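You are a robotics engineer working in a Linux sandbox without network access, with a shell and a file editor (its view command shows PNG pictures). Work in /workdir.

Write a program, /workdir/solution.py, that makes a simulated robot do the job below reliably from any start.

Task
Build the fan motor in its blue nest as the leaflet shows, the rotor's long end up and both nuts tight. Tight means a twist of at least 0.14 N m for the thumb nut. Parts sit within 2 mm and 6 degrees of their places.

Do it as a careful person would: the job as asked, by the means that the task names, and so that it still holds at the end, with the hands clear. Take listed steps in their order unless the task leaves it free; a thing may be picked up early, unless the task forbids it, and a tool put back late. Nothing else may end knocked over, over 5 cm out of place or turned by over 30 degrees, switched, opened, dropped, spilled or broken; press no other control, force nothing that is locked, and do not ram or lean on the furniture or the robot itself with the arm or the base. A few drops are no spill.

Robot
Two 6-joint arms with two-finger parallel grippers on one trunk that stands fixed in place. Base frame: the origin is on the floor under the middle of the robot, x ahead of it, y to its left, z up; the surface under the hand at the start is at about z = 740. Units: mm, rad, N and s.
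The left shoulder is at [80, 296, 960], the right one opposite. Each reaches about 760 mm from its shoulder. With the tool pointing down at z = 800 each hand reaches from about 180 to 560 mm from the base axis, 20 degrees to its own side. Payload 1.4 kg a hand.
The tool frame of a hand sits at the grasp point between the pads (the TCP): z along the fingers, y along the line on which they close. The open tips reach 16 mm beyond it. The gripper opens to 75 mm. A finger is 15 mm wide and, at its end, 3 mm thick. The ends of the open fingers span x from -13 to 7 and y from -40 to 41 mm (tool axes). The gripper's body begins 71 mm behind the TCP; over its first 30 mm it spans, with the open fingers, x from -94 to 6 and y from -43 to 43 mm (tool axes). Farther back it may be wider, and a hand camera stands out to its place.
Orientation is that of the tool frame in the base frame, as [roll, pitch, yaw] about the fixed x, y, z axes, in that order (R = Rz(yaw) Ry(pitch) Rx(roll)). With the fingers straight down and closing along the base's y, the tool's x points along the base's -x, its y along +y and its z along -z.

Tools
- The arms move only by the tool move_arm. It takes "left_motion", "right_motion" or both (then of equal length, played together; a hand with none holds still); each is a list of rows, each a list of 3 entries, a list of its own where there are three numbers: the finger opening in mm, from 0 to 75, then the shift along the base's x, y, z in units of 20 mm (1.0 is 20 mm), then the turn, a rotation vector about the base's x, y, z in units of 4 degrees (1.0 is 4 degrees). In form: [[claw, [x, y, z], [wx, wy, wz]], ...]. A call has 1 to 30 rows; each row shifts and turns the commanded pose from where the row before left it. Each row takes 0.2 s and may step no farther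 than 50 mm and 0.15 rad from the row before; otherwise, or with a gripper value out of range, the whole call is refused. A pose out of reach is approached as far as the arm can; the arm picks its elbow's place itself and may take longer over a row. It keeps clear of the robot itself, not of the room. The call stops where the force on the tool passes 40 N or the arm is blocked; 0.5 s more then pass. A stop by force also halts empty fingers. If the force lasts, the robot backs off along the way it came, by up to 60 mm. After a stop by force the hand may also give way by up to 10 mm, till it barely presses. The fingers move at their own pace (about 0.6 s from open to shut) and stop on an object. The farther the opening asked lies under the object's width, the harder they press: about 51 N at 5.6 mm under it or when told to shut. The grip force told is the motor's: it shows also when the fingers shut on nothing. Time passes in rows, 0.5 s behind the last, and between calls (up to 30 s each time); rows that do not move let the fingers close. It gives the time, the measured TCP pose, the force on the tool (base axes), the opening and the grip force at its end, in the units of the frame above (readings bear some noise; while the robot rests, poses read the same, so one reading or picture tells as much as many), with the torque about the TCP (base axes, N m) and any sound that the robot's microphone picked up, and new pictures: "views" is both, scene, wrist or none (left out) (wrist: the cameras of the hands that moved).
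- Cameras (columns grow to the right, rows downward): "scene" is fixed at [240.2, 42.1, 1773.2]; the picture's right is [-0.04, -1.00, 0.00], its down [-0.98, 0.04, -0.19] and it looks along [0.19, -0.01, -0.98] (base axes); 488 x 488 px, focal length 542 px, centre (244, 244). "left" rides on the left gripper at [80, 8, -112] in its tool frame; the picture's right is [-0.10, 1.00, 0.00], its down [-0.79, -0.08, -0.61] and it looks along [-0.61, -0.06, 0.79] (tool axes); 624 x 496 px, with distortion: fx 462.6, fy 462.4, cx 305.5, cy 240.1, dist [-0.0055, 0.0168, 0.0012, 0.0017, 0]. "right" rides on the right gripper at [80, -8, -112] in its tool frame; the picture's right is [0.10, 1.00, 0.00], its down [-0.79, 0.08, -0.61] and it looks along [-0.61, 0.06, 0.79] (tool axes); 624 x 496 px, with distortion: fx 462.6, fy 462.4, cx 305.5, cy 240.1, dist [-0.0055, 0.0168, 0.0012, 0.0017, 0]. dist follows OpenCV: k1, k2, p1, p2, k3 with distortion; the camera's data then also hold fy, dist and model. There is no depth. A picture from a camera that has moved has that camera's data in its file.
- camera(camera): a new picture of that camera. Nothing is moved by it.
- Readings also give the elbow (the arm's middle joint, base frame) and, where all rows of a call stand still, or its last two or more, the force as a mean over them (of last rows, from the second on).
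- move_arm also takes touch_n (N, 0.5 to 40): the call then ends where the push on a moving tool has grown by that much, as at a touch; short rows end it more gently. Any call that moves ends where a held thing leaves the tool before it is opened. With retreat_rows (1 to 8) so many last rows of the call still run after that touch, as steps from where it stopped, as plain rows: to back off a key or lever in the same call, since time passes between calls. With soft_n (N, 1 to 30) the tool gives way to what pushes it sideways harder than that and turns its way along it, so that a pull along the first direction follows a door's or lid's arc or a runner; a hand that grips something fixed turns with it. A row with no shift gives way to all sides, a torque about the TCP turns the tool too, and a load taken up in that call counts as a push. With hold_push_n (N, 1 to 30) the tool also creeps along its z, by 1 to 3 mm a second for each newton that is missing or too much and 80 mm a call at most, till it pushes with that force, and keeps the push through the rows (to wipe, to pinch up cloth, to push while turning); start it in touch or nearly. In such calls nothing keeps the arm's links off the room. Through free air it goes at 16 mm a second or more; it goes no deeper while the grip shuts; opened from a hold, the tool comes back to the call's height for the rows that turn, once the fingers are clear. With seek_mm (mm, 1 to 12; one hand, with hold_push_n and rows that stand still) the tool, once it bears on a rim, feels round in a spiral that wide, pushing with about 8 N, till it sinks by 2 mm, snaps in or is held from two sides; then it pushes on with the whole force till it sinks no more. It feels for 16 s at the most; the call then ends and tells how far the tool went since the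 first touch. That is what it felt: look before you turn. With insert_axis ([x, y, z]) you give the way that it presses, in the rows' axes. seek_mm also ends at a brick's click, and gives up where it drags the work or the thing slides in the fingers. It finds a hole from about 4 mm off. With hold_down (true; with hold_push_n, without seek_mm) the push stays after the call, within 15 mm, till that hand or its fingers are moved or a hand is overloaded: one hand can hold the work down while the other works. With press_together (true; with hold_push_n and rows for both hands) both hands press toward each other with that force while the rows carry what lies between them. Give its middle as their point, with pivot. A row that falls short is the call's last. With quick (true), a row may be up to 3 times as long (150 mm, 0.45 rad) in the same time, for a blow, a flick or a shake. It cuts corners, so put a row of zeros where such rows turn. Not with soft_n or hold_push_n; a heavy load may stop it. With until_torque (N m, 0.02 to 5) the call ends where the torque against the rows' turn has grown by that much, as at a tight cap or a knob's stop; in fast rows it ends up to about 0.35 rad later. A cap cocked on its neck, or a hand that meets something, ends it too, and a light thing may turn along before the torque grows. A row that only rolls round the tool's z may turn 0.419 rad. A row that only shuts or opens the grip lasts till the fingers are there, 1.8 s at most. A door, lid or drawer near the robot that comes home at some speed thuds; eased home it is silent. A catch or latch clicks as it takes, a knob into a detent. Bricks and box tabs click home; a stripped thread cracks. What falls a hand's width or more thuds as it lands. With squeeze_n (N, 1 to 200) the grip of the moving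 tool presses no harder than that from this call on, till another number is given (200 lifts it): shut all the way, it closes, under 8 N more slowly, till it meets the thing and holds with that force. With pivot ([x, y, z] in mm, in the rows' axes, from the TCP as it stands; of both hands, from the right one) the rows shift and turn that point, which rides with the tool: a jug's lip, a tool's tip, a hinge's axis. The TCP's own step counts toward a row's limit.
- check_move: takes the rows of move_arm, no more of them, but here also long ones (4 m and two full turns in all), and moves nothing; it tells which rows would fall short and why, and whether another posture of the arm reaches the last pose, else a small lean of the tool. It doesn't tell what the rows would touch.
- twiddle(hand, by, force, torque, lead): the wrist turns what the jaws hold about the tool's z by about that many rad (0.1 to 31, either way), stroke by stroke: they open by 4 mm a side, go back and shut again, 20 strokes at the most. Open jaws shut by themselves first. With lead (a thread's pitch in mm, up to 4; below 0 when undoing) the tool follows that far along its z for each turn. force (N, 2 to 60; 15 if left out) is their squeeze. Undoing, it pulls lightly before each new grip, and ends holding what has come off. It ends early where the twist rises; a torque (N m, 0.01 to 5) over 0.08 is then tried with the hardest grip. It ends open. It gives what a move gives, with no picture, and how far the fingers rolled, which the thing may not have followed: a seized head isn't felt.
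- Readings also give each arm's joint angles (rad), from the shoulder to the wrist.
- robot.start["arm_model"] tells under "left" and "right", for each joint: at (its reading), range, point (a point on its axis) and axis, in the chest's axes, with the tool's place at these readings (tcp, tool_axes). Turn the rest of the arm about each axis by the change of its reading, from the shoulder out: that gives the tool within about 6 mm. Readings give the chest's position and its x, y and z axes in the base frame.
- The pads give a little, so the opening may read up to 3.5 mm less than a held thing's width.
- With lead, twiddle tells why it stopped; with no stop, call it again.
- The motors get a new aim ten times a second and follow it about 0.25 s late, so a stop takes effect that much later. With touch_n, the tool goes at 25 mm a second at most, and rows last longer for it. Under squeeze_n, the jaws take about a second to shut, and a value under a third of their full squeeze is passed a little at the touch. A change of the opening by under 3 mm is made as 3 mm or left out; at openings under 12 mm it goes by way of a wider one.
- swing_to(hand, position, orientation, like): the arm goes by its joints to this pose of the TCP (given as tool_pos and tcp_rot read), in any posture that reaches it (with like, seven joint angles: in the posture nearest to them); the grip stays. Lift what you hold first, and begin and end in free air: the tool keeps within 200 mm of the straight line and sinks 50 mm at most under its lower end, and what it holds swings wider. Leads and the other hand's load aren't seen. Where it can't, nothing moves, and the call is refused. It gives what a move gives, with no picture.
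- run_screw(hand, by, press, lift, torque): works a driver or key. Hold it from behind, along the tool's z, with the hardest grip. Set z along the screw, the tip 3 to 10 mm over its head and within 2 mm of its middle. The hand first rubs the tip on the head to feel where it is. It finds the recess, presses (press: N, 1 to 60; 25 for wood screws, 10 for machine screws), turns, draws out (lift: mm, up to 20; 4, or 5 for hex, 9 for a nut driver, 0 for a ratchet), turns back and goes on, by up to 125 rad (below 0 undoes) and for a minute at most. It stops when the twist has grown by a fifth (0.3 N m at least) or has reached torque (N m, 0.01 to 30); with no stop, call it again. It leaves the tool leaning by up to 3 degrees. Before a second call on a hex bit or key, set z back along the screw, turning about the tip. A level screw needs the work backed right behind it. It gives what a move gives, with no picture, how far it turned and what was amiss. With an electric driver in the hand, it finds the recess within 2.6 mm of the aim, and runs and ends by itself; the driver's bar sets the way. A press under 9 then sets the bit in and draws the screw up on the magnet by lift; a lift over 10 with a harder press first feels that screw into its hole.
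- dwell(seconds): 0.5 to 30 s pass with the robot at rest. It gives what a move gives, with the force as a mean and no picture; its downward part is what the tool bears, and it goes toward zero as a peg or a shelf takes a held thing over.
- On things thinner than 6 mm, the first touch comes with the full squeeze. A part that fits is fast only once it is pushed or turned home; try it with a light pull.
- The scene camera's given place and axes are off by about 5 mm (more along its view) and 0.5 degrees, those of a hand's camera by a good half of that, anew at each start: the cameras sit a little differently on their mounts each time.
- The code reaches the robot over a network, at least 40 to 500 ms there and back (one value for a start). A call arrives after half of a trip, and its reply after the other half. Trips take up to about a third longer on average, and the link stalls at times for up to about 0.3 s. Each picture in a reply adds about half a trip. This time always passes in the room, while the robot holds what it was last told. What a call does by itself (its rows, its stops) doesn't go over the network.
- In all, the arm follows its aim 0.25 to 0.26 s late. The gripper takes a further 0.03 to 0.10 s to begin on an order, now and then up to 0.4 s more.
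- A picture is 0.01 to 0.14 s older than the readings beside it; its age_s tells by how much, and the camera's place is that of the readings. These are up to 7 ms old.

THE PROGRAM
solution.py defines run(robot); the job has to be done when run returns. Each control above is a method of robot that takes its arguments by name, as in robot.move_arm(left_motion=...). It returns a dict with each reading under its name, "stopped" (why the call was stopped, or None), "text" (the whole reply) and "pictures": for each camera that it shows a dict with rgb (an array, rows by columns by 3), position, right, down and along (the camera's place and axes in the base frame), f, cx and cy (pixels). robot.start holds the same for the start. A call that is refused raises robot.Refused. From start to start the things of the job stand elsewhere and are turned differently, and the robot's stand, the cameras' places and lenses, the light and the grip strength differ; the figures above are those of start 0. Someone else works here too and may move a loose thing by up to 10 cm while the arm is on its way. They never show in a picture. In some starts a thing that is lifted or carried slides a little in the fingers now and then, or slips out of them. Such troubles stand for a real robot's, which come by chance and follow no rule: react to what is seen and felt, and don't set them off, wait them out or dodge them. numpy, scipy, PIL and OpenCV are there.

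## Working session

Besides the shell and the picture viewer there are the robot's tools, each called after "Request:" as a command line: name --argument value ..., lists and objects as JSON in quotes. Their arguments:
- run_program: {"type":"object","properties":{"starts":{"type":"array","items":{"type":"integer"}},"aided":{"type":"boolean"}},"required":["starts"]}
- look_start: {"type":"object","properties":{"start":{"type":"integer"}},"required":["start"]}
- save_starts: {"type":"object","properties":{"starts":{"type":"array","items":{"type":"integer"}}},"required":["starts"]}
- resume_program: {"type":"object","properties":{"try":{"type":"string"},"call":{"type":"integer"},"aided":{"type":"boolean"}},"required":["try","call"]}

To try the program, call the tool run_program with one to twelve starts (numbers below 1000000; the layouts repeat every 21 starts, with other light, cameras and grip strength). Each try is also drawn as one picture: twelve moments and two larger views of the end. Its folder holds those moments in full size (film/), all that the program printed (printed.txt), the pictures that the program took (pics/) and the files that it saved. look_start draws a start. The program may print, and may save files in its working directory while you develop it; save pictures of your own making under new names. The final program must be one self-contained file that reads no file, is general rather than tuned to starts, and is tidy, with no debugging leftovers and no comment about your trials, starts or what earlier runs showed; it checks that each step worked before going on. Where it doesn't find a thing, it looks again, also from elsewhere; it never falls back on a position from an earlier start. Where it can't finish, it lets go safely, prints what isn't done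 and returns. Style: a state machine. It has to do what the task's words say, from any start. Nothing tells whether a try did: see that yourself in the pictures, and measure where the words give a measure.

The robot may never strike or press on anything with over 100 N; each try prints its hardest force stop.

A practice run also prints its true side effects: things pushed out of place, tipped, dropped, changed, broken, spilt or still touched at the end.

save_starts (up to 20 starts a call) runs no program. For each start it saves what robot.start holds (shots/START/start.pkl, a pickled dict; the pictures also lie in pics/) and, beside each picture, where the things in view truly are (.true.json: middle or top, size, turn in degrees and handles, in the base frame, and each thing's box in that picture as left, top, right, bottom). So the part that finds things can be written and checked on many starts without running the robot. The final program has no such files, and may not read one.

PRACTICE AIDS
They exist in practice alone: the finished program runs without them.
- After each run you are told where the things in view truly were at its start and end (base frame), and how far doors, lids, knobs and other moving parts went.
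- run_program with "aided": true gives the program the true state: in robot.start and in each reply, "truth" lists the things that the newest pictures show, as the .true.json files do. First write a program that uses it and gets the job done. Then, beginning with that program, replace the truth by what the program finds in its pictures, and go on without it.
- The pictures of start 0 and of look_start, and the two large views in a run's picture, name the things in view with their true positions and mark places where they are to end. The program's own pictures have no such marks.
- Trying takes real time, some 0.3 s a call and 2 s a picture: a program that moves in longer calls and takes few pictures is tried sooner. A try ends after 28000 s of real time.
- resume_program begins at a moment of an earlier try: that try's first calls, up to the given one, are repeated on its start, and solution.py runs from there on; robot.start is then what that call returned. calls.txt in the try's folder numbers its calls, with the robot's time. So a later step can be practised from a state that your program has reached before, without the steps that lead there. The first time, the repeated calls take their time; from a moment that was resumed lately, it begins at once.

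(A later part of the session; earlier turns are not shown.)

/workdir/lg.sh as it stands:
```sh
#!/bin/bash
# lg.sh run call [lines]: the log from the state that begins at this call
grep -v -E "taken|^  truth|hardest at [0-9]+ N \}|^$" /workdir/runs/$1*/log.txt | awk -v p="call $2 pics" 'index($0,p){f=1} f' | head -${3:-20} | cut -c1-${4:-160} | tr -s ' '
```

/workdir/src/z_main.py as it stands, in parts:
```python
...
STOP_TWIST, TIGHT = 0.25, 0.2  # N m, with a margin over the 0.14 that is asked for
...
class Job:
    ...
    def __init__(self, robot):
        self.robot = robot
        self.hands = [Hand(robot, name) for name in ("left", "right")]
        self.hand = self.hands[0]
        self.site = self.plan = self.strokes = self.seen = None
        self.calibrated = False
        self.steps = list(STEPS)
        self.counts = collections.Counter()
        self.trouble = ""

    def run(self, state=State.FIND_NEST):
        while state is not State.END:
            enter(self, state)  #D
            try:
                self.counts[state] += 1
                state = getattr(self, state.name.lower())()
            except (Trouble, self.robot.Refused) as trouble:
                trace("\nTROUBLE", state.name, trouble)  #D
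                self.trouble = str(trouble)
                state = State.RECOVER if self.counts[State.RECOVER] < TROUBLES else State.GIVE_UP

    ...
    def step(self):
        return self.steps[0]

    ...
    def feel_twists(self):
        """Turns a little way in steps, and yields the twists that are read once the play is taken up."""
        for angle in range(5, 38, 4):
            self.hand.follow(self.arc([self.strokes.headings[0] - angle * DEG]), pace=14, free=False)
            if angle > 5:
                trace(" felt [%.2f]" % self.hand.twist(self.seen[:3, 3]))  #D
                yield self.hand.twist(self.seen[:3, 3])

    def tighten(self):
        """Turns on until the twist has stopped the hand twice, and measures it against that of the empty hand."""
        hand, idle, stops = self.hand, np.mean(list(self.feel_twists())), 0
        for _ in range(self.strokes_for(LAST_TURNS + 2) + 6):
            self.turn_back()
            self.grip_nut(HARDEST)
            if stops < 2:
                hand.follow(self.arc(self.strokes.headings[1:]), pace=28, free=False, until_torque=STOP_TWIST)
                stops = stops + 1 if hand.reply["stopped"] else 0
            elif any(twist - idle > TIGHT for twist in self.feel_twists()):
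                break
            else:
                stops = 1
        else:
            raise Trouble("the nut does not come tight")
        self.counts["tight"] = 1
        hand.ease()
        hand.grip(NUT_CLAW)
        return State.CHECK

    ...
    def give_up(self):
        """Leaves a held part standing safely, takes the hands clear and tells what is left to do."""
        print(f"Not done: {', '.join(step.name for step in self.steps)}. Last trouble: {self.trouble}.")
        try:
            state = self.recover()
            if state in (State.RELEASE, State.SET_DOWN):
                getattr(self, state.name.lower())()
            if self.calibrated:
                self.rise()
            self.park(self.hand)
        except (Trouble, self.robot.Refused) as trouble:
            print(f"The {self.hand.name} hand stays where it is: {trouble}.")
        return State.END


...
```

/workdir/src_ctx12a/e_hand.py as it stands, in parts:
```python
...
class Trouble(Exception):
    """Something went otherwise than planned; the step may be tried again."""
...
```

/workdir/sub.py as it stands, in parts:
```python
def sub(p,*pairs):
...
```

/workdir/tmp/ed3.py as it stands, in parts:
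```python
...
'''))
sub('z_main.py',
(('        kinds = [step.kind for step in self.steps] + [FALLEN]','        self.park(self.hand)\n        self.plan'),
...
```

View /workdir/tmp/a.png

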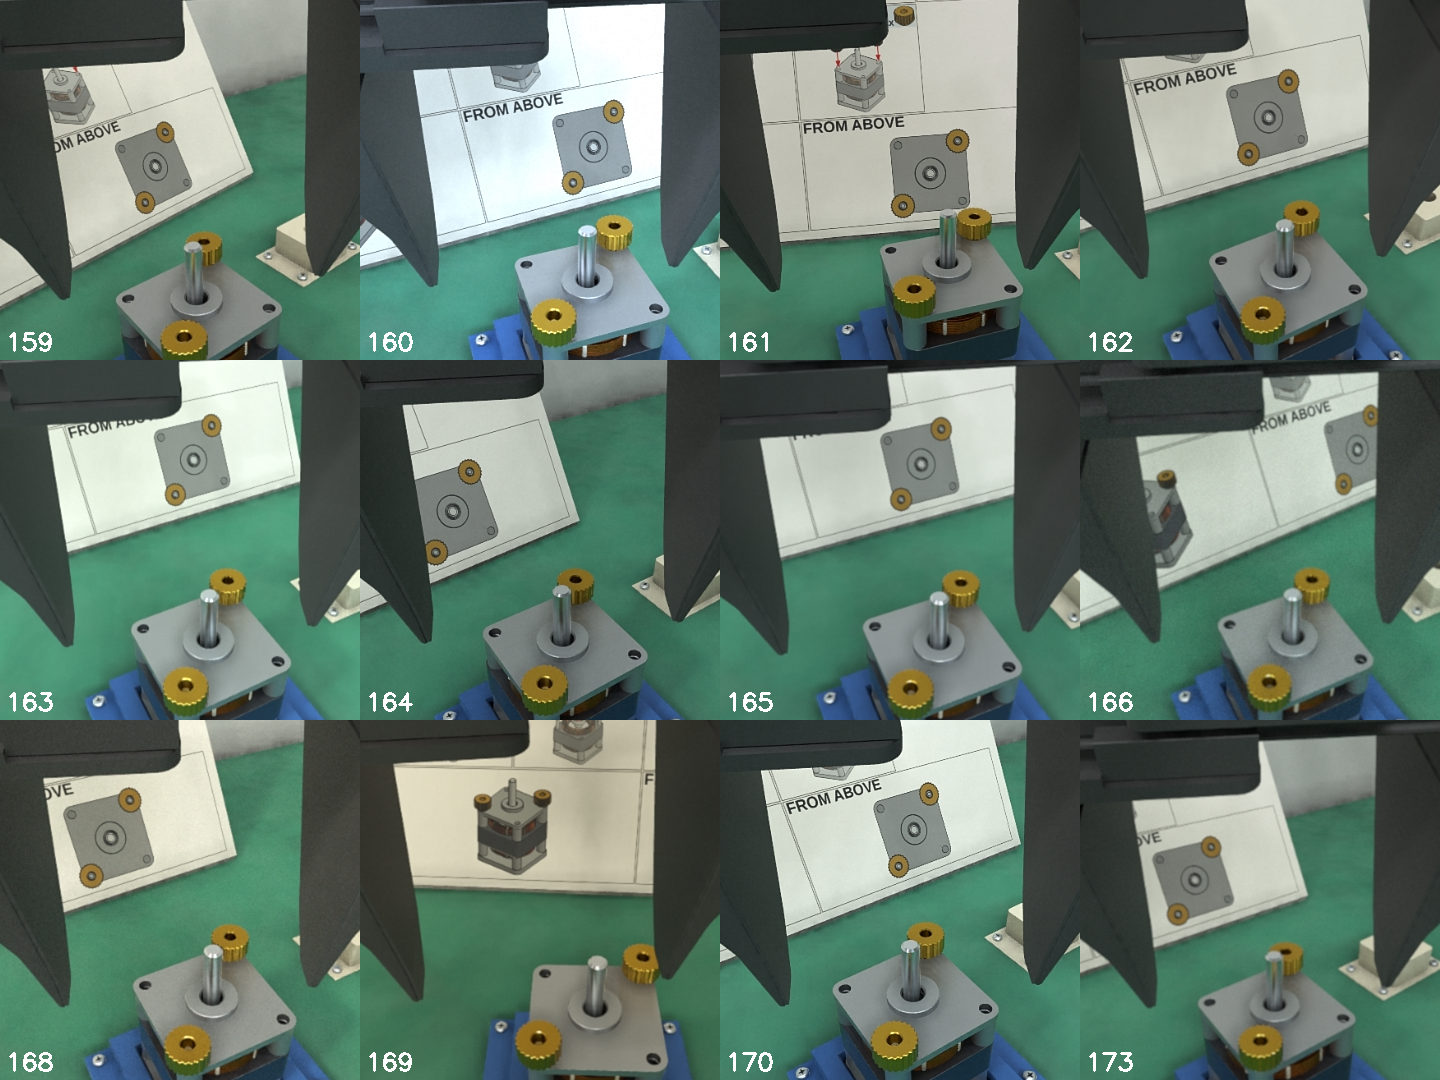

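View /workdir/runs/083_start161/film.png

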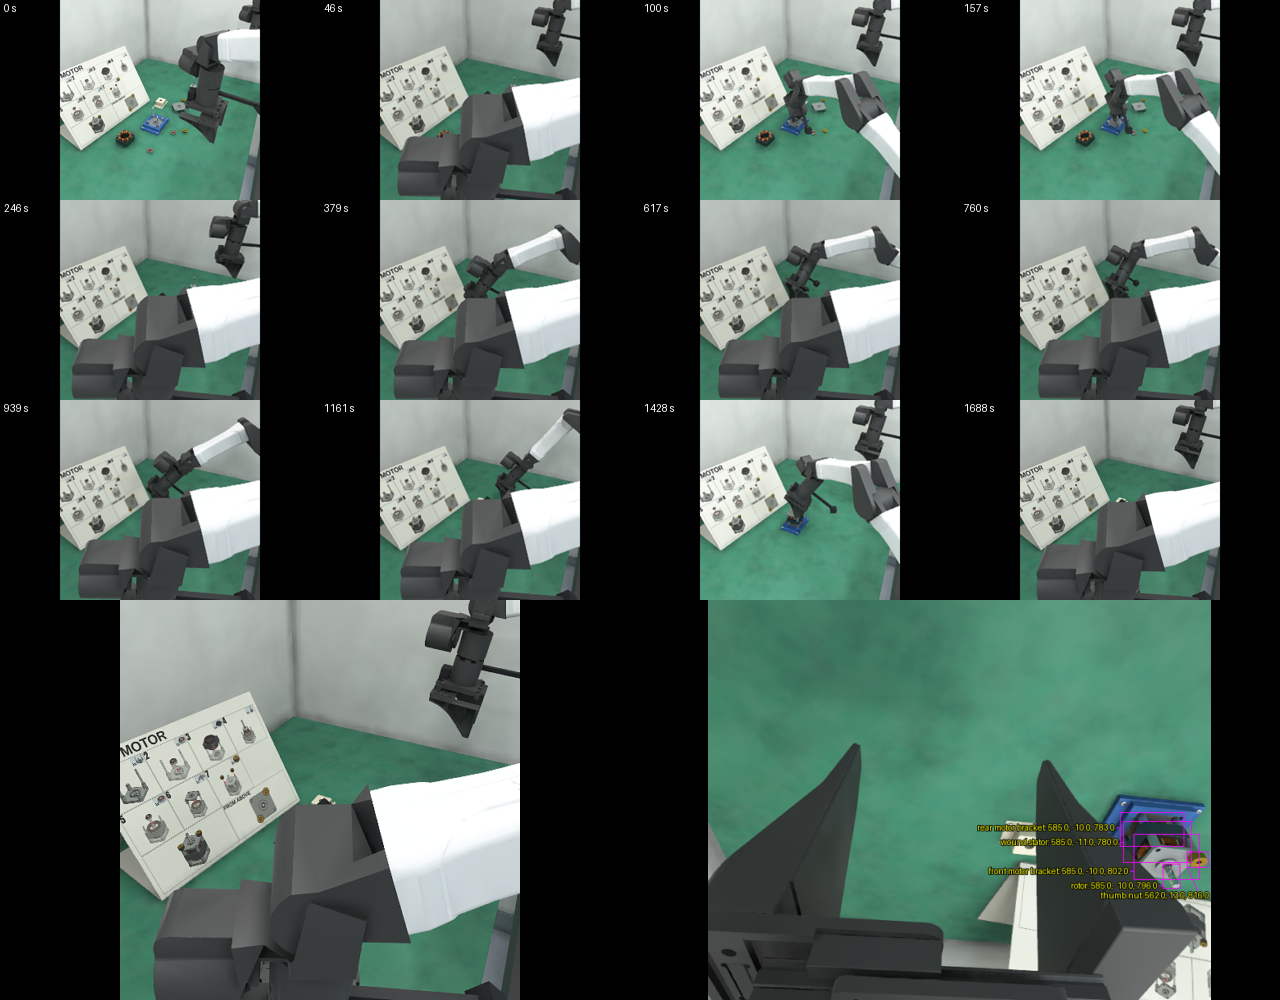

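```bash
cd /workdir && tail -22 runs/083_start161/calls.txt | cut -c1-260; grep -h -i -o "stopped.*" runs/083*/calls.txt | sed 's/[0-9.]\+/N/g' | cut -c1-120 | sort | uniq -c; cat x2.py; cat sm.py; cat t9.py
```

```text
807 1653.2 s move_arm
808 1654.8 s move_arm
809 1657.3 s move_arm
810 1658.9 s move_arm
811 1660.1 s move_arm
812 1661.3 s move_arm
813 1664.0 s move_arm
814 1665.0 s move_arm
815 1666.3 s move_arm
816 1668.1 s move_arm
817 1669.7 s move_arm
818 1670.9 s move_arm
819 1672.1 s move_arm
820 1673.6 s move_arm
821 1675.0 s move_arm
822 1676.5 s move_arm
823 1678.0 s move_arm
824 1679.0 s move_arm
825 1680.0 s move_arm
826 1681.8 s move_arm
827 1684.0 s move_arm
828 1688.2 s move_arm
Job.run_down=lambda job: State.NEXT_STEP
STEPS[5].seat=STEPS[6].seat=74.6
import sys,glob,re
# short summary: only the unusual states of runs
LIM=dict(FIND_NEST=3,CALIBRATE=11,SURVEY=6,PICK=11,INSERT=14,RELEASE=5,REGRIP=14,CHECK=2,PRESS=12,RUN_DOWN=0,TIGHTEN=0,NEXT_STEP=0,FINISH=3)
for f in sorted(sum((glob.glob(f'/workdir/runs/{a}*/log.txt') for a in sys.argv[1:]),[])):
    L=open(f).read().split('\n');out=f.split('/')[-2]+':';step=None;real=''
    S=[(i,re.match(r'== (\w+) (.*) call (\d+) pics (\d+) t (\S+) real (\d+)',l)) for i,l in enumerate(L) if l.startswith('== ')]
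    for k,(i,m) in enumerate(S):
        j,n=S[k+1] if k+1<len(S) else (len(L),m);c=int(n[3])-int(m[3]);x=''
        for l in L[i:j]:
            if l.startswith('TROUBLE'): x+='<<'+l.split(' ',2)[2][:60]+'>>'
            s=re.search(r'slid \[([^]]*)\]',l)
            if s:
                v=list(map(float,s[1].split()));d=sum(a*a for a in v[:3])**.5
                if d>1.5 or abs(v[4])>3: x+=f'~{d:.0f}/{v[4]:.0f}'
            if re.search(r'\{ \d+ ',l) and not re.search(r'taken|torque grew|hardest at \d+ N \}',l): x+='{'+l.split('{')[1][:70]+'}'
        if x or c>LIM.get(m[1],-1) or m[1]=='PRESS' and 'lower' not in m[2]:
            if m[2]!=step: step=m[2];out+=f' | {step}'
            out+=f' {m[1][:4].lower()}@{m[3]}+{c}'+x
        real=m[1]+' t '+m[5]+' real '+m[6]
    print(out,'||',real)
import glob,re,sys,math
for f in sorted(sum((glob.glob(f'runs/{a}*/log.txt') for a in sys.argv[1:]),[])):
    L=open(f).read();out=f.split('/')[1][-3:]
    for seg in L.split('\n== '):
        H=[float(x.split()[2]) for x in re.findall(r'on stack [\d.]+ \d+ \[([^]]*)\]',seg)]
        if seg.startswith('RUN_DOWN') and H:
            m=re.search(r'strokes (\w+) \[([^]]*)\]',seg);t,a,b=map(float,m[2].split());out+=f' || {m[1][0]} t{t:.0f} arc {a-b:.0f} n{len(H)-4} {H[3] if len(H)>3 else 0:.1f}>{H[-1]:.1f}'
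        if seg.startswith('TIGHTEN') and H:
            F=list(map(float,re.findall(r'felt \[([^]]*)\]',seg)));out+=f' T n{len(H)}/{math.ceil(4.4/.8*360/(a-b))+6} >{H[-1]:.1f} idle {sum(F[:8])/8:.2f} last {F[-1]:.2f}({len(F)-8})'
    print(out)
```

```bash
cd /workdir && python - <<'E'
from sub import sub
sub('z_main.py',("""            elif any(twist - idle > TIGHT for twist in self.feel_twists()):
                break
            else:
                stops = 1
        else:
            raise Trouble("the nut does not come tight")
""","""            elif held := next((twist - idle for twist in self.feel_twists() if twist - idle > TIGHT), None):
                break
            else:
                stops = 1
        else:
            raise Trouble("the nut does not come tight")
        print(f"The {self.step.name} holds a twist of {held:.2f} N m.")
"""),
("""                self.trouble = str(trouble)
""","""                self.trouble = str(trouble)  #D
                print(f"Trouble: {trouble}.")
"""),
("""        self.trouble = ""
""",""),
("""print(f"Not done: {', '.join(step.name for step in self.steps)}. Last trouble: {self.trouble}.")""",
"""print(f"Not done: {', '.join(step.name for step in self.steps) or 'parking the arms'}.")"""))
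E
python --version; python build.py final && python lint.py && python build.py dev x2.py
```

```text
Python 3.13.15
2330 lines ['enter', 'open']
unknown attrs {'lru_cache', 'Refused', 'headings', 'start', 'equations', 'move_arm'}
undefined self top
```

Request:
run_program --starts '[171,172,174,175,176,177,178,179,194,182,183,184]' --aided true

```text
start 171: the program ran to its end; ended at 451 s after 239 calls; force stops 0; side effects: none; picture: runs/084_start171/film.png
truly, at the start (base frame, mm): ball bearing middle [472.0, 294.0, 743.0], turned -137.0 degrees; ball bearing middle [496.0, -4.0, 743.0], turned 70.0 degrees; wound stator middle [631.0, 168.0, 758.0], turned -161.0 degrees; rotor middle [515.0, -62.0, 786.0], turned -133.0 degrees; front motor bracket middle [390.0, -64.0, 752.0], turned 76.0 degrees; thumb nut middle [582.0, 289.0, 746.0], turned -27.0 degrees; thumb nut middle [424.0, 184.0, 746.0], turned -149.0 degrees; rear motor bracket middle [535.0, 140.0, 783.0], turned -90.0 degrees
truly, at the end (base frame, mm): wound stator middle [535.0, 140.0, 780.0], turned -180.0 degrees; rotor middle [535.0, 140.0, 796.0], turned -116.0 degrees; front motor bracket middle [535.0, 140.0, 802.0], turned 90.0 degrees; thumb nut middle [558.0, 117.0, 821.0], turned -45.0 degrees; thumb nut middle [511.0, 163.0, 821.0], turned -140.0 degrees; rear motor bracket middle [535.0, 140.0, 783.0], turned -89.0 degrees
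The motor is built and both nuts are tight.

start 172: the program ran to its end; ended at 614 s after 280 calls; force stops 0; side effects: none; picture: runs/084_start172/film.png
truly, at the start (base frame, mm): ball bearing middle [394.0, -120.0, 743.0], turned -128.0 degrees; ball bearing middle [458.0, 155.0, 743.0], turned -105.0 degrees; wound stator middle [564.0, 141.0, 758.0], turned 31.0 degrees; rotor middle [668.0, 31.0, 786.0], turned 56.0 degrees; front motor bracket middle [362.0, -219.0, 752.0], turned 57.0 degrees; thumb nut middle [449.0, -50.0, 746.0], turned -62.0 degrees; thumb nut middle [336.0, -56.0, 746.0], turned -129.0 degrees; rear motor bracket middle [535.0, -10.0, 783.0], turned -90.0 degrees
truly, at the end (base frame, mm): wound stator middle [534.0, -11.0, 780.0], turned 89.0 degrees; rotor middle [535.0, -11.0, 796.0], turned 42.0 degrees; front motor bracket middle [535.0, -10.0, 802.0], turned -1.0 degrees; thumb nut middle [558.0, -34.0, 821.0], turned -63.0 degrees; thumb nut middle [512.0, 13.0, 821.0], turned -102.0 degrees; rear motor bracket middle [535.0, -10.0, 783.0], turned -90.0 degrees
The motor is built and both nuts are tight.

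start 174: the program ran to its end; ended at 457 s after 247 calls; force stops 0; side effects: none; picture: runs/084_start174/film.png
truly, at the start (base frame, mm): ball bearing middle [424.0, -34.0, 743.0], turned -44.0 degrees; ball bearing middle [519.0, 102.0, 743.0], turned 67.0 degrees; wound stator middle [565.0, 215.0, 758.0], turned -113.0 degrees; rotor middle [461.0, 23.0, 786.0], turned -97.0 degrees; front motor bracket middle [548.0, -287.0, 752.0], turned -144.0 degrees; thumb nut middle [431.0, 91.0, 746.0], turned -148.0 degrees; thumb nut middle [600.0, 130.0, 746.0], turned 106.0 degrees; rear motor bracket middle [585.0, -10.0, 783.0], turned -90.0 degrees
truly, at the end (base frame, mm): wound stator middle [585.0, -10.0, 780.0], turned -90.0 degrees; rotor middle [585.0, -10.0, 796.0], turned -107.0 degrees; front motor bracket middle [585.0, -10.0, 802.0], turned 180.0 degrees; thumb nut middle [608.0, -33.0, 821.0], turned -170.0 degrees; thumb nut middle [561.0, 14.0, 821.0], turned 81.0 degrees; rear motor bracket middle [585.0, -10.0, 783.0], turned -90.0 degrees
The motor is built and both nuts are tight.

start 175: the program ran to its end; ended at 499 s after 276 calls; force stops 0; side effects: none; picture: runs/084_start175/film.png
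truly, at the start (base frame, mm): ball bearing middle [628.0, -36.0, 743.0], turned 79.0 degrees; ball bearing middle [508.0, 285.0, 743.0], turned 90.0 degrees; wound stator middle [552.0, 144.0, 758.0], turned 84.0 degrees; rotor middle [653.0, -165.0, 786.0], turned -140.0 degrees; front motor bracket middle [458.0, -261.0, 752.0], turned 138.0 degrees; thumb nut middle [485.0, 122.0, 746.0], turned -124.0 degrees; thumb nut middle [435.0, -109.0, 746.0], turned 109.0 degrees; rear motor bracket middle [535.0, -10.0, 783.0], turned -90.0 degrees
truly, at the end (base frame, mm): wound stator middle [535.0, -10.0, 780.0], turned 90.0 degrees; rotor middle [535.0, -10.0, 796.0], turned -122.0 degrees; front motor bracket middle [534.0, -10.0, 802.0], turned 90.0 degrees; thumb nut middle [511.0, 13.0, 821.0], turned -137.0 degrees; thumb nut middle [558.0, -33.0, 821.0], turned 103.0 degrees; rear motor bracket middle [535.0, -10.0, 783.0], turned -90.0 degrees
The motor is built and both nuts are tight.

start 176: the program ran to its end; ended at 629 s after 341 calls; force stops 0; side effects: none; picture: runs/084_start176/film.png
truly, at the start (base frame, mm): ball bearing middle [688.0, 43.0, 743.0], turned -108.0 degrees; ball bearing middle [368.0, 77.0, 743.0], turned 169.0 degrees; wound stator middle [531.0, 164.0, 758.0], turned 123.0 degrees; rotor middle [414.0, 21.0, 786.0], turned 66.0 degrees; front motor bracket middle [426.0, -86.0, 752.0], turned -178.0 degrees; thumb nut middle [465.0, 79.0, 746.0], turned 5.0 degrees; thumb nut middle [368.0, -227.0, 746.0], turned -146.0 degrees; rear motor bracket middle [535.0, -10.0, 783.0], turned -90.0 degrees
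truly, at the end (base frame, mm): wound stator middle [534.0, -10.0, 780.0], turned 90.0 degrees; rotor middle [534.0, -10.0, 796.0], turned 59.0 degrees; front motor bracket middle [534.0, -9.0, 802.0], turned 180.0 degrees; thumb nut middle [558.0, -33.0, 821.0], turned -9.0 degrees; thumb nut middle [511.0, 13.0, 821.0], turned -118.0 degrees; rear motor bracket middle [535.0, -10.0, 783.0], turned -90.0 degrees
Trouble: something holds the left hand up.
The motor is built and both nuts are tight.

start 177: the program ran to its end; ended at 586 s after 309 calls; force stops 0; side effects: none; picture: runs/084_start177/film.png
truly, at the start (base frame, mm): ball bearing middle [436.0, 452.0, 743.0], turned 1.0 degrees; ball bearing middle [483.0, 100.0, 743.0], turned 41.0 degrees; wound stator middle [662.0, 44.0, 758.0], turned 40.0 degrees; rotor middle [470.0, 44.0, 786.0], turned -138.0 degrees; front motor bracket middle [371.0, 148.0, 752.0], turned -74.0 degrees; thumb nut middle [579.0, 288.0, 746.0], turned -91.0 degrees; thumb nut middle [662.0, -103.0, 746.0], turned 128.0 degrees; rear motor bracket middle [535.0, 190.0, 783.0], turned -90.0 degrees
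truly, at the end (base frame, mm): wound stator middle [535.0, 190.0, 780.0], turned 90.0 degrees; rotor middle [535.0, 190.0, 796.0], turned -118.0 degrees; front motor bracket middle [535.0, 190.0, 802.0], turned -91.0 degrees; thumb nut middle [558.0, 167.0, 821.0], turned -111.0 degrees; thumb nut middle [512.0, 213.0, 821.0], turned -164.0 degrees; rear motor bracket middle [535.0, 190.0, 783.0], turned -90.0 degrees
The motor is built and both nuts are tight.

start 178: the program ran to its end; ended at 496 s after 274 calls; force stops 0; side effects: none; picture: runs/084_start178/film.png
truly, at the start (base frame, mm): ball bearing middle [447.0, 14.0, 743.0], turned -66.0 degrees; ball bearing middle [522.0, 347.0, 743.0], turned 114.0 degrees; wound stator middle [660.0, 298.0, 758.0], turned 90.0 degrees; rotor middle [377.0, 37.0, 786.0], turned -85.0 degrees; front motor bracket middle [386.0, 133.0, 752.0], turned 27.0 degrees; thumb nut middle [391.0, 314.0, 746.0], turned 116.0 degrees; thumb nut middle [504.0, -53.0, 746.0], turned 100.0 degrees; rear motor bracket middle [535.0, 190.0, 783.0], turned -90.0 degrees
truly, at the end (base frame, mm): wound stator middle [536.0, 190.0, 780.0], turned 90.0 degrees; rotor middle [535.0, 190.0, 796.0], turned -62.0 degrees; front motor bracket middle [536.0, 190.0, 802.0], turned 90.0 degrees; thumb nut middle [558.0, 167.0, 821.0], turned 99.0 degrees; thumb nut middle [512.0, 213.0, 821.0], turned 131.0 degrees; rear motor bracket middle [535.0, 190.0, 783.0], turned -90.0 degrees
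Trouble: the second nut does not go in.
The motor is built and both nuts are tight.

start 179: the program ran to its end; ended at 600 s after 257 calls; force stops 0; side effects: none; picture: runs/084_start179/film.png
truly, at the start (base frame, mm): ball bearing middle [439.0, 90.0, 743.0], turned -29.0 degrees; ball bearing middle [390.0, 182.0, 743.0], turned 96.0 degrees; wound stator middle [481.0, 213.0, 758.0], turned 102.0 degrees; rotor middle [433.0, 13.0, 786.0], turned -5.0 degrees; front motor bracket middle [620.0, -196.0, 752.0], turned 105.0 degrees; thumb nut middle [654.0, -73.0, 746.0], turned 161.0 degrees; thumb nut middle [550.0, -296.0, 746.0], turned -51.0 degrees; rear motor bracket middle [535.0, 40.0, 783.0], turned -90.0 degrees
truly, at the end (base frame, mm): wound stator middle [535.0, 40.0, 780.0], turned 90.0 degrees; rotor middle [535.0, 40.0, 796.0], turned 13.0 degrees; front motor bracket middle [535.0, 40.0, 802.0], turned 90.0 degrees; thumb nut middle [511.0, 63.0, 821.0], turned -164.0 degrees; thumb nut middle [558.0, 17.0, 821.0], turned -18.0 degrees
The motor is built and both nuts are tight.

start 194: the program ran to its end; ended at 551 s after 277 calls; force stops 0; side effects: none; picture: runs/084_start194/film.png
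truly, at the start (base frame, mm): ball bearing middle [431.0, -84.0, 743.0], turned 134.0 degrees; ball bearing middle [648.0, 218.0, 743.0], turned 31.0 degrees; wound stator middle [393.0, 3.0, 758.0], turned -178.0 degrees; rotor middle [619.0, 61.0, 786.0], turned 45.0 degrees; front motor bracket middle [424.0, -304.0, 752.0], turned -109.0 degrees; thumb nut middle [655.0, -30.0, 746.0], turned -157.0 degrees; thumb nut middle [518.0, -383.0, 746.0], turned 24.0 degrees; rear motor bracket middle [535.0, -10.0, 783.0], turned -90.0 degrees
truly, at the end (base frame, mm): wound stator middle [535.0, -10.0, 780.0], turned 180.0 degrees; rotor middle [535.0, -10.0, 796.0], turned 41.0 degrees; front motor bracket middle [535.0, -10.0, 802.0], turned -90.0 degrees; thumb nut middle [511.0, 13.0, 821.0], turned -146.0 degrees; thumb nut middle [558.0, -33.0, 821.0], turned 54.0 degrees; rear motor bracket middle [535.0, -10.0, 783.0], turned -90.0 degrees
The motor is built and both nuts are tight.

start 182: the program ran to its end; ended at 496 s after 226 calls; force stops 0; side effects: none; picture: runs/084_start182/film.png
truly, at the start (base frame, mm): ball bearing middle [530.0, 134.0, 743.0], turned -82.0 degrees; ball bearing middle [490.0, 4.0, 743.0], turned -60.0 degrees; wound stator middle [645.0, 136.0, 758.0], turned 85.0 degrees; rotor middle [530.0, -341.0, 786.0], turned 102.0 degrees; front motor bracket middle [534.0, -160.0, 752.0], turned 131.0 degrees; thumb nut middle [449.0, -25.0, 746.0], turned -85.0 degrees; thumb nut middle [542.0, -230.0, 746.0], turned -162.0 degrees
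truly, at the end (base frame, mm): wound stator middle [585.0, -9.0, 780.0], turned 90.0 degrees; rotor middle [585.0, -9.0, 796.0], turned 141.0 degrees; front motor bracket middle [585.0, -10.0, 802.0], turned 90.0 degrees; thumb nut middle [562.0, 13.0, 821.0], turned -78.0 degrees; thumb nut middle [608.0, -33.0, 821.0], turned -137.0 degrees; rear motor bracket middle [585.0, -10.0, 783.0], turned -90.0 degrees
The motor is built and both nuts are tight.

start 183: the program ran to its end; ended at 559 s after 297 calls; force stops 0; side effects: none; picture: runs/084_start183/film.png
truly, at the start (base frame, mm): ball bearing middle [304.0, -2.0, 743.0], turned 117.0 degrees; ball bearing middle [568.0, 275.0, 743.0], turned 108.0 degrees; wound stator middle [616.0, 204.0, 758.0], turned -43.0 degrees; rotor middle [626.0, 99.0, 786.0], turned 109.0 degrees; front motor bracket middle [375.0, -185.0, 752.0], turned 115.0 degrees; thumb nut middle [613.0, 33.0, 746.0], turned -58.0 degrees; thumb nut middle [471.0, -79.0, 746.0], turned 56.0 degrees
truly, at the end (base frame, mm): wound stator middle [535.0, 90.0, 780.0], turned 0.0 degrees; rotor middle [535.0, 91.0, 796.0], turned 109.0 degrees; front motor bracket middle [535.0, 90.0, 802.0], turned 179.0 degrees; thumb nut middle [511.0, 114.0, 821.0], turned -46.0 degrees; thumb nut middle [558.0, 67.0, 821.0], turned 92.0 degrees
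The motor is built and both nuts are tight.

start 184: the program ran to its end; ended at 626 s after 292 calls; force stops 0; side effects: none; picture: runs/084_start184/film.png
truly, at the start (base frame, mm): ball bearing middle [398.0, -1.0, 743.0], turned -67.0 degrees; ball bearing middle [658.0, 207.0, 743.0], turned 108.0 degrees; wound stator middle [411.0, 94.0, 758.0], turned 44.0 degrees; rotor middle [639.0, 150.0, 786.0], turned 8.0 degrees; front motor bracket middle [636.0, 60.0, 752.0], turned -173.0 degrees; thumb nut middle [511.0, -96.0, 746.0], turned -142.0 degrees; thumb nut middle [502.0, -151.0, 746.0], turned 167.0 degrees; rear motor bracket middle [535.0, 90.0, 783.0], turned -90.0 degrees
truly, at the end (base frame, mm): wound stator middle [534.0, 91.0, 780.0], turned 90.0 degrees; rotor middle [534.0, 90.0, 796.0], turned 2.0 degrees; front motor bracket middle [534.0, 91.0, 802.0], turned -180.0 degrees; thumb nut middle [558.0, 67.0, 821.0], turned -146.0 degrees; thumb nut middle [511.0, 113.0, 821.0], turned -134.0 degrees
Trouble: the stator is no longer where it was.
The motor is built and both nuts are tight.
```

```bash
cd /workdir && python sm.py 084
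```

```text
084_start171: | upper bearing inse@133+22 || FINISH t 447.8 real 654
084_start172: | lower bearing regr@37+16 pres@55+16 | rotor inse@115+10~3/-2 | upper bearing inse@148+21 | first nut inse@221+29 || FINISH t 609.2 real 801
084_start174: | lower bearing inse@28+15 regr@43+15 | front bracket pick@159+8~2/-0 || FINISH t 453.2 real 657
084_start175: | lower bearing pick@20+14 inse@34+27 regr@61+15 | rotor pick@123+17~3/3 | first nut inse@230+17 || FINISH t 495.2 real 729
084_start176: | lower bearing inse@28+34 regr@62+22 pres@86+16 pres@103+16 pres@120+7<<something holds the left hand up>> reco@127+2 pres@131+16 | upper bearing set_@223+10 || FINISH t 625.4 real 770
084_start177: | lower bearing pick@20+12 | stator set_@80+10 | upper bearing inse@167+24 | first nut pick@231+18 | second nut pick@263+14 set_@277+9 || FINISH t 583.4 real 731
084_start178: | second nut pick@206+13 inse@219+44<<the second nut does not go in>> reco@263+2 || FINISH t 493.2 real 727
084_start179: | rotor pick@91+12 inse@103+9~2/-2 | upper bearing inse@133+21 | second nut pick@227+13 || FINISH t 596.4 real 806
084_start182: | second nut pick@205+12 || FINISH t 491.7 real 628
084_start183: | lower bearing regr@35+15 | upper bearing inse@147+26 | second nut pick@243+22 set_@265+9 || FINISH t 555.5 real 733
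084_start184: | lower bearing regr@42+23 | stator pick@83+1<<the stator is no longer where it was>> reco@84+1 | upper bearing inse@159+23 | second nut set_@257+9 || FINISH t 622.3 real 813
084_start194: | lower bearing inse@29+24 pres@68+16 | rotor inse@140+9~2/1 | upper bearing inse@169+21 || FINISH t 547.5 real 730
```

```bash
cd /workdir && ./lg.sh 084_start176 20 100 150; ./lg.sh 084_start178 206 50 130
```

```text
== PICK lower bearing call 20 pics 16 t 46.4 real 46
 see 0.93 [-0.96 1.62 1.15 -0.07 -0.07 0.01] miss [-18.24 10.53 45.93 -0.06 -0.01 -0.21]
 see 0.97 [ 1.01 0.68 0.77 -0.11 -0.06 -0.04] miss [-5.15 1.16 13.72 0.2 0.29 -0.22]
 see 0.93 [ 0.11 -0.4 0.13 -0.03 -0.04 0.01] miss [-0.91 -0.55 3.48 0.27 0.35 -0.02]
 see 0.92 [ 0.03 0.12 -0.1 -0.02 -0.02 0. ] miss [-0.2 -0.29 -0.47 0.1 -0. 0.04]
 closed 20.5 [ 6.3 0.3 18.68]
[h0.87] at [ 6.1 -0.02 18.58]
== INSERT lower bearing call 28 pics 21 t 62.7 real 61
[h0.80][0.97/115][0.83/125] hover (2.4428440504931346, 100.53290193603516)
[h0.81][0.94/179][0.89/230] -> [72.53] [ 0.2 -0.4 -0. ] [-0.6 -0.9 73.2] 
[h0.80][0.95/258][0.86/250] -> [45.18] [ 0.3 -0.3 -0. ] [-0.7 -0.6 46. ] 
[h0.91][0.95/281][0.82/246] -> [27.9] [ 0.2 -0.5 0. ] [-0.4 -0.9 28.4] 
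[h0.89][0.95/291][0.82/236] -> [20.9] [ 0.4 -0.6 0.1] [ 0.6 -0.7 22.1] 
[h0.87][1.00/293][0.83/204] -> [18.9 14.4] [ 0.5 -0.8 -0.2] [ 1.4 -0.2 18.3] 
[h0.92][1.00/295][0.83/206] -> [17.84] [ 0.3 -0.8 -0.2] [ 1.6 -0.2 18.1] -2.0
[h0.95][1.00/296][0.87/204] -> [17.57] [ 0.3 -0.7 -0.2] [ 1.5 -0.1 18. ] -2.0
[h0.93][0.99/296][0.90/204] -> [17.52] [ 0.2 -0.6 -0.1] [ 1.3 0.3 18. ] -2.0
 -> [24.9] [ 0.4 0.2 -0.2] [-1.7 1.2 20.1] 
[h0.93][1.00/301][0.85/206] -> [20.9] [ 0.3 0.1 -0.1] [-1. 1.1 19.2] 
[h0.88][1.00/298][0.86/205] -> [18.9 14.4] [-0.4 -0.4 -0.1] [ 1. -1.4 18.3] 
[h0.93][0.99/298][0.83/207] -> [17.84] [-0.2 -0.2 -0.1] [ 0.9 -1.3 18. ] -2.0
[h0.88](!)[0.99/298][0.81/208] -> [17.53] [-0.2 -0.2 -0. ] [ 0.9 -1.2 18. ] -2.0
[h0.91][1.00/298][0.83/205] -> [17.54] [-0.2 -0.2 -0. ] [ 0.9 -1.2 18. ] -2.0
 -> [24.9] [0.2 0.3 0. ] [-1.1 0.4 23.2] 
[h0.92][0.97/294][0.81/233] -> [20.9] [-0.2 -0.2 0. ] [ 1.2 -1.2 22.1] 
[h0.91][1.00/296][0.87/201] -> [18.9 14.4] [-0.4 -0. -0.1] [ 0.2 -1.3 18. ] 
[h0.91][0.99/298][0.83/203] -> [17.5] [-0.2 0.1 -0. ] [ 0.2 -1.2 17.9] -2.0
[h0.92][1.00/298][0.79/205] -> [17.42] [-0.1 0.1 -0. ] [ 0.1 -1.1 18. ] -2.0
[h0.91][0.99/297][0.82/204] -> [17.51] [-0.2 0. -0. ] [ 0.1 -1.2 18. ] -2.0
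 -> [24.9] [ 0.6 0. -0.1] [-0.7 1.7 22.6] 
[h0.93][0.99/295][0.80/228] -> [20.9] [ 0.1 -0.4 0. ] [ 1.2 -0.1 21.3] 
[h0.94][1.00/303][0.86/202] -> [18.9 14.4] [ 0.1 -0.4 0. ] [ 1.1 0. 18.2] 
[h0.95][1.00/299][0.83/205] -> [17.74] [ 0. -0.5 -0. ] [ 1.2 -0.1 18.1] -2.0
[h0.94][1.00/298][0.84/206] -> [17.61] [ 0.2 -0.3 -0. ] [ 1.2 -0. 18.1] -2.0
[h0.96][0.99/299][0.82/207] -> [17.61] [ 0.2 -0.3 -0. ] [ 1.2 -0. 18.1] -2.0
 -> [24.9] [-0.1 -0.3 0. ] [ 0.4 -0.6 26.1] 
[h0.90][0.98/296][0.81/226] -> [20.9] [ 0. -0.2 0.1] [ 0.5 0.1 20.9] 
[h0.88][0.99/301][0.88/201] -> [18.9 14.4] [-0.2 0.1 -0. ] [-0.4 -0.8 18. ] 
== REGRIP lower bearing call 62 pics 47 t 120.9 real 154
 pushed 10.0 [-7.0, 3.3, 8.1]
(!)[0.99/307][0.84/206] regrip [-2.86 1.01 -1.19 0.19 0.57 -0.03]
(!)[0.99/300][0.83/226] regrip [ 1. -0.14 1.09 0.18 -0.16 0.17]
(!)[0.99/302][0.86/211] regrip [ 0.08 -0.11 -1.03 0.03 -0.13 -0.03]
[1.00/303][0.80/225] regrip [ 0.18 -0.2 0.92 0.06 -0.12 -0.04]
 regripped 20.1
 pushed 30.0 [2.0, -0.8, 25.4]
== CHECK lower bearing call 84 pics 51 t 145.9 real 186
[0.95/255][0.85/243] on stack 0.85 122 [-0.26 -0.58 15.28 3.08 9.27 0. ]
== PRESS lower bearing call 86 pics 52 t 149.7 real 188
[0.95/302][0.85/232] press [-0.31 0.38 12.88 0.27 0.23 0.08]
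(!)[0.94/317][0.79/189] press [4.52 2.28 6.07 0.15 0.59 0.26]
 press [ 3.18 0.88 4.28 -0.59 -0.35 0.12]
 pushed 28 [2.1, 0.8, 24.8]
== CHECK lower bearing call 102 pics 54 t 176.9 real 218
[0.98/254][0.87/240] on stack 0.89 124 [-0.5 -0.34 15.72 1.36 9.36 -0. ]
== PRESS lower bearing call 103 pics 55 t 178.7 real 220
[0.96/301][0.83/242] press [-3.51 -3.93 12.72 -0.08 0.17 -0.48]
[0.96/318][0.80/187] press [ 3.27 5.38 4.68 0.53 -0.5 0.41]
 press [ 3.75 1.86 4.15 0.07 -0.62 0.35]
 pushed 32 [-1.3, 0.4, 27.2]
== CHECK lower bearing call 119 pics 57 t 206.1 real 249
[0.95/332][0.85/239] on stack 0.89 123 [-0.45 -0.31 15.74 0.9 9.81 0. ]
== PRESS lower bearing call 120 pics 58 t 207.8 real 251
[0.95/303][0.81/242] press [-3.38 -3.24 13.84 -0.1 0.18 -0.56]
(!)[0.93/290][0.77/204] press [ 4.01 -2.32 11.26 -0.66 -1.35 -0.08]
TROUBLE PRESS something holds the left hand up
== RECOVER lower bearing call 127 pics 60 t 219.7 real 262
== CHECK lower bearing call 129 pics 60 t 221.6 real 264
[0.98/283][0.89/253] on stack 0.88 164 [-0.04 -0.55 15.01 0.17 10.62 0.01]
== PRESS lower bearing call 131 pics 61 t 225.8 real 267
[0.96/306][0.86/238] press [-5.16 0.21 9.68 0.63 0.61 -0.14]
[0.95/312][0.80/193] press [ 4.57 3.62 5.25 0.02 -0.22 0.14]
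 press [ 3.91 1.94 4.3 0.12 -0.72 0.54]
 pushed 33.0 [2.8, 0.9, 28.3]
== CHECK lower bearing call 147 pics 63 t 254.5 real 297
[0.97/282][0.87/250] on stack 0.88 164 [-0.29 -0.35 15.72 0.31 9.51 -0. ]
== NEXT_STEP lower bearing call 148 pics 64 t 257.0 real 299
== SURVEY stator call 148 pics 64 t 257.0 real 299
 chart [('stator', 524.0, 207.0), ('bearing', 680.0, 87.0), ('thumb nut', 458.0, 122.0), ('front bracket', 419.0, -43.0), ('rotor', 406.0, 63.0), ('t
 plan left 20.0 [524.49 207.11 740.01] [30. 32.45 0.41] None 58
== PICK stator call 154 pics 69 t 271.5 real 313
 see 0.87 [-0.71 1.84 0.37 0.15 0.18 0.35] miss [-16.97 -16.24 48.31 -0.67 -0.16 -0.54]
 see 0.89 [-0.04 0.14 -0.17 0.06 0.16 0.04] miss [ 0.04 -2.19 29.3 -0.06 -0.7 -0.16]
 see 0.83 [ 0.35 -0. 0.33 0.04 0.01 -0.01] miss [-1.37 -0.09 1.59 -0.22 0.38 -0.04]
 see 0.83 [-0.07 -0.35 0.27 0.04 -0.04 -0.02] miss [ 0.21 -0.38 -0.98 0.01 0.09 0.01]
 closed 57.8 [ 6.94 -0.15 27.34]
[h0.83] at [ 7.09 0.13 26.94]
== INSERT stator call 164 pics 74 t 288.2 real 330
[h0.75][0.98/133][0.68/269] hover (6.015458662088064, 91.84533009153779)
[h0.78][0.98/150][0.59/348] -> [80.5] [ 0. 0.6 -0. ] [-4.3 -0.1 71.1] 
[h0.77][0.98/148][0.59/339] -> [71.5 67. ] [0.3 0. 0. ] [-1. 0.5 66.6] 
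[h0.77][0.96/150][0.60/302] -> [56.55] [0.7 0. 0.2] [-0.9 0.3 55. ] 
[h0.79][0.87/177][0.61/266] -> [45.05] [0.3 0.5 0.4] [-1.1 0.8 43.1] 
[h0.76][0.91/213][0.82/164] -> [33.12] [0.4 0.5 0.2] [-1.2 0.7 31.5] 
[h0.77][0.91/251][0.79/104] -> [21.53] [ 0.3 0.1 -0.1] [-0.7 0.5 22.9] 
== RELEASE stator call 171 pics 81 t 304.3 real 360
 pushed 5.0 [2.4, -1.4, 3.0]
== CHECK stator call 176 pics 81 t 312.0 real 368
[0.86/159][0.89/105] on stack 0.89 337 [-0.43 0.39 22.74 -0.2 -0.05 -0.39]
== NEXT_STEP stator call 177 pics 82 t 314.3 real 371
== PICK second nut call 206 pics 132 t 388.9 real 509
 see 0.97 [ 2.38 -0.51 0.97 -0.07 -0.04 0.01] miss [-12.59 12.42 52.6 -0.45 -0.37 0.39]
 see 0.93 [-0.71 -0.17 1.02 -0.05 -0.05 0.01] miss [-4.72 3.1 13.33 0.14 0.4 0.19]
 see 0.93 [-0.07 0.2 0.32 -0.04 -0.03 -0. ] miss [-1.7 0.61 3.05 0.17 0.27 0.03]
(!) see 0.95 [-0.19 0.09 1.71 -0.3 -0.29 0. ] miss [-0.75 0.39 -0.12 0.25 0.17 -0.05]
 see 0.95 [ 0.01 0.43 -0.1 -0.11 -0.07 -0.03] miss [ 0.6 0.09 -1.16 0.23 -0.19 0.03]
 closed 16.8 [ 6.85 -0.08 18.92]
[h0.87] at [ 6.19 0.14 18.8 ]
== INSERT second nut call 219 pics 138 t 408.2 real 528
[h0.83][0.96/84][0.82/645] hover (1.682048636204687, 122.52057255554348)
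[h0.86][0.97/148][0.84/618] -> [94.52] [-0. -0.2 0.1] [ 1.4 0.1 94.5] 
[h0.88][0.98/217][0.85/507] -> [81.3] [ 0.2 0.6 -0.1] [-0.9 0.5 79.6] 
[h0.85][0.97/210][0.83/512] -> [79.3 74.8] [ 0.1 0. -0.1] [ 0.4 0.3 78.8] 
[h0.85][0.98/204][0.83/515] -> [78.3] [ 0.1 -0.2 -0.1] [ 0.4 0.3 78.9] -2.0
[h0.85][0.97/209][0.83/513] -> [78.43] [ 0.1 -0.2 -0.1] [ 0.5 0.3 78.8] -2.0
[h0.86][0.98/206][0.84/514] -> [78.3] [ 0.1 -0.2 -0.1] [ 0.5 0.3 78.8] -2.0
 -> [85.3] [ 0.1 -0. -0.1] [-1.1 0.6 82.4] 
[h0.83][0.98/189][0.84/533] -> [81.3] [-0.1 -0.4 0. ] [ 0.7 -0.4 81.3] 
[h0.85][0.97/198][0.83/521] -> [79.3 74.8] [-0.1 -0.4 -0. ] [ 2. -0.7 78.8] 
[h0.85][0.97/192][0.82/525] -> [78.31] [-0. -0.4 -0. ] [ 1.7 -0.6 79. ] -2.0
[h0.83][0.96/200][0.84/522] -> [78.49] [-0.1 -0.4 -0. ] [ 1.8 -0.6 78.8] -2.0
[h0.86][0.97/196][0.84/521] -> [78.35] [-0. -0.4 -0. ] [ 1.8 -0.6 78.9] -2.0
 -> [85.3] [-0.3 -0.6 -0. ] [ 2.5 -1.4 86.4] 
[h0.86][0.98/191][0.83/533] -> [81.3] [-0.1 -0.1 -0. ] [ 0.8 -0.8 82. ] 
[h0.83][0.98/205][0.84/504] -> [79.3 74.8] [-0.1 -0.1 -0. ] [ 0.7 -0.8 78.7] 
[h0.83][0.97/202][0.84/504] -> [78.21] [-0.1 -0.1 -0. ] [ 0.5 -0.8 78.9] -2.0
[h0.83][0.99/204][0.84/505] -> [78.39] [-0.1 -0. 0. ] [ 0.5 -0.8 78.8] -2.0
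[h0.86][0.98/203][0.82/510] -> [75.78] [-0.1 -0.1 0. ] [ 0.7 -0.8 78.7] -2.0
 -> [85.3] [ 0.1 -0.5 -0.1] [ 0.6 0. 85.8] 
[h0.87][0.98/193][0.84/528] -> [81.3] [ 0.2 -0. -0.1] [ 0.7 0.1 80.3] 
[h0.81][0.97/194][0.84/540] -> [79.3 74.8] [ 0.4 -0.7 0. ] [ 3. 0.9 78.8] 
[h0.87][0.98/197][0.84/531] -> [78.33] [ 0.4 -0.4 0. ] [ 2. 0.9 78.8] -2.0
[h0.86][0.98/197][0.83/531] -> [78.28] [ 0.4 -0.4 -0. ] [ 2. 1. 78.8] -2.0
[h0.87][0.98/201][0.83/531] -> [78.28] [ 0.4 -0.4 0. ] [ 2. 0.9 78.8] -2.0
 -> [85.3] [ 0.3 -0. 0. ] [-1.4 0.8 85.2] 
[h0.86][0.98/210][0.83/522] -> [81.3] [ 0.2 -0.1 0. ] [-2.2 0.8 81.7] 
[h0.86][0.98/203][0.84/509] -> [79.3 74.8] [-0.1 -0.4 -0.1] [ 0.3 -0.6 78.8] 
[h0.82][0.98/207][0.83/507] -> [75.76] [ 0. -0. -0.] [ 0.3 -0.6 78.8] -2.0
 -> [85.3] [0.1 0.3 0.1] [-1.2 -0. 84.1] 
[h0.87][0.97/191][0.83/534] -> [81.3] [ 0. -0.3 -0.1] [ 1.5 -0.5 80.5] 
[h0.87][0.96/203][0.84/512] -> [79.3 74.8] [-0. -0. 0.1] [ 0.7 -0.5 78.8] 
[h0.87][0.96/204][0.84/511] -> [78.32] [-0. -0. -0.] [ 0.8 -0.5 78.7] -2.0
[h0.88][0.98/203][0.84/514] -> [75.71] [-0. -0.1 0. ] [ 0.9 -0.5 78.7] -2.0
 -> [85.3] [0.3 0.3 0. ] [-1.6 0.7 82.5] 
[h0.92][0.97/198][0.83/531] -> [81.3] [ 0.4 -0.3 0. ] [ 0.3 0.8 80.4] 
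[h0.89][0.97/208][0.85/500] -> [79.3 74.8] [ 0.2 -0.1 -0.2] [-0.4 -0.4 78.7] 
[h0.90][0.98/210][0.85/499] -> [75.71] [ 0.2 -0.1 -0.1] [-0.4 -0.4 78.7] -2.0
TROUBLE INSERT the second nut does not go in
== RECOVER second nut call 263 pics 170 t 478.0 real 704
== INSERT second nut call 265 pics 170 t 480.3 real 709
```

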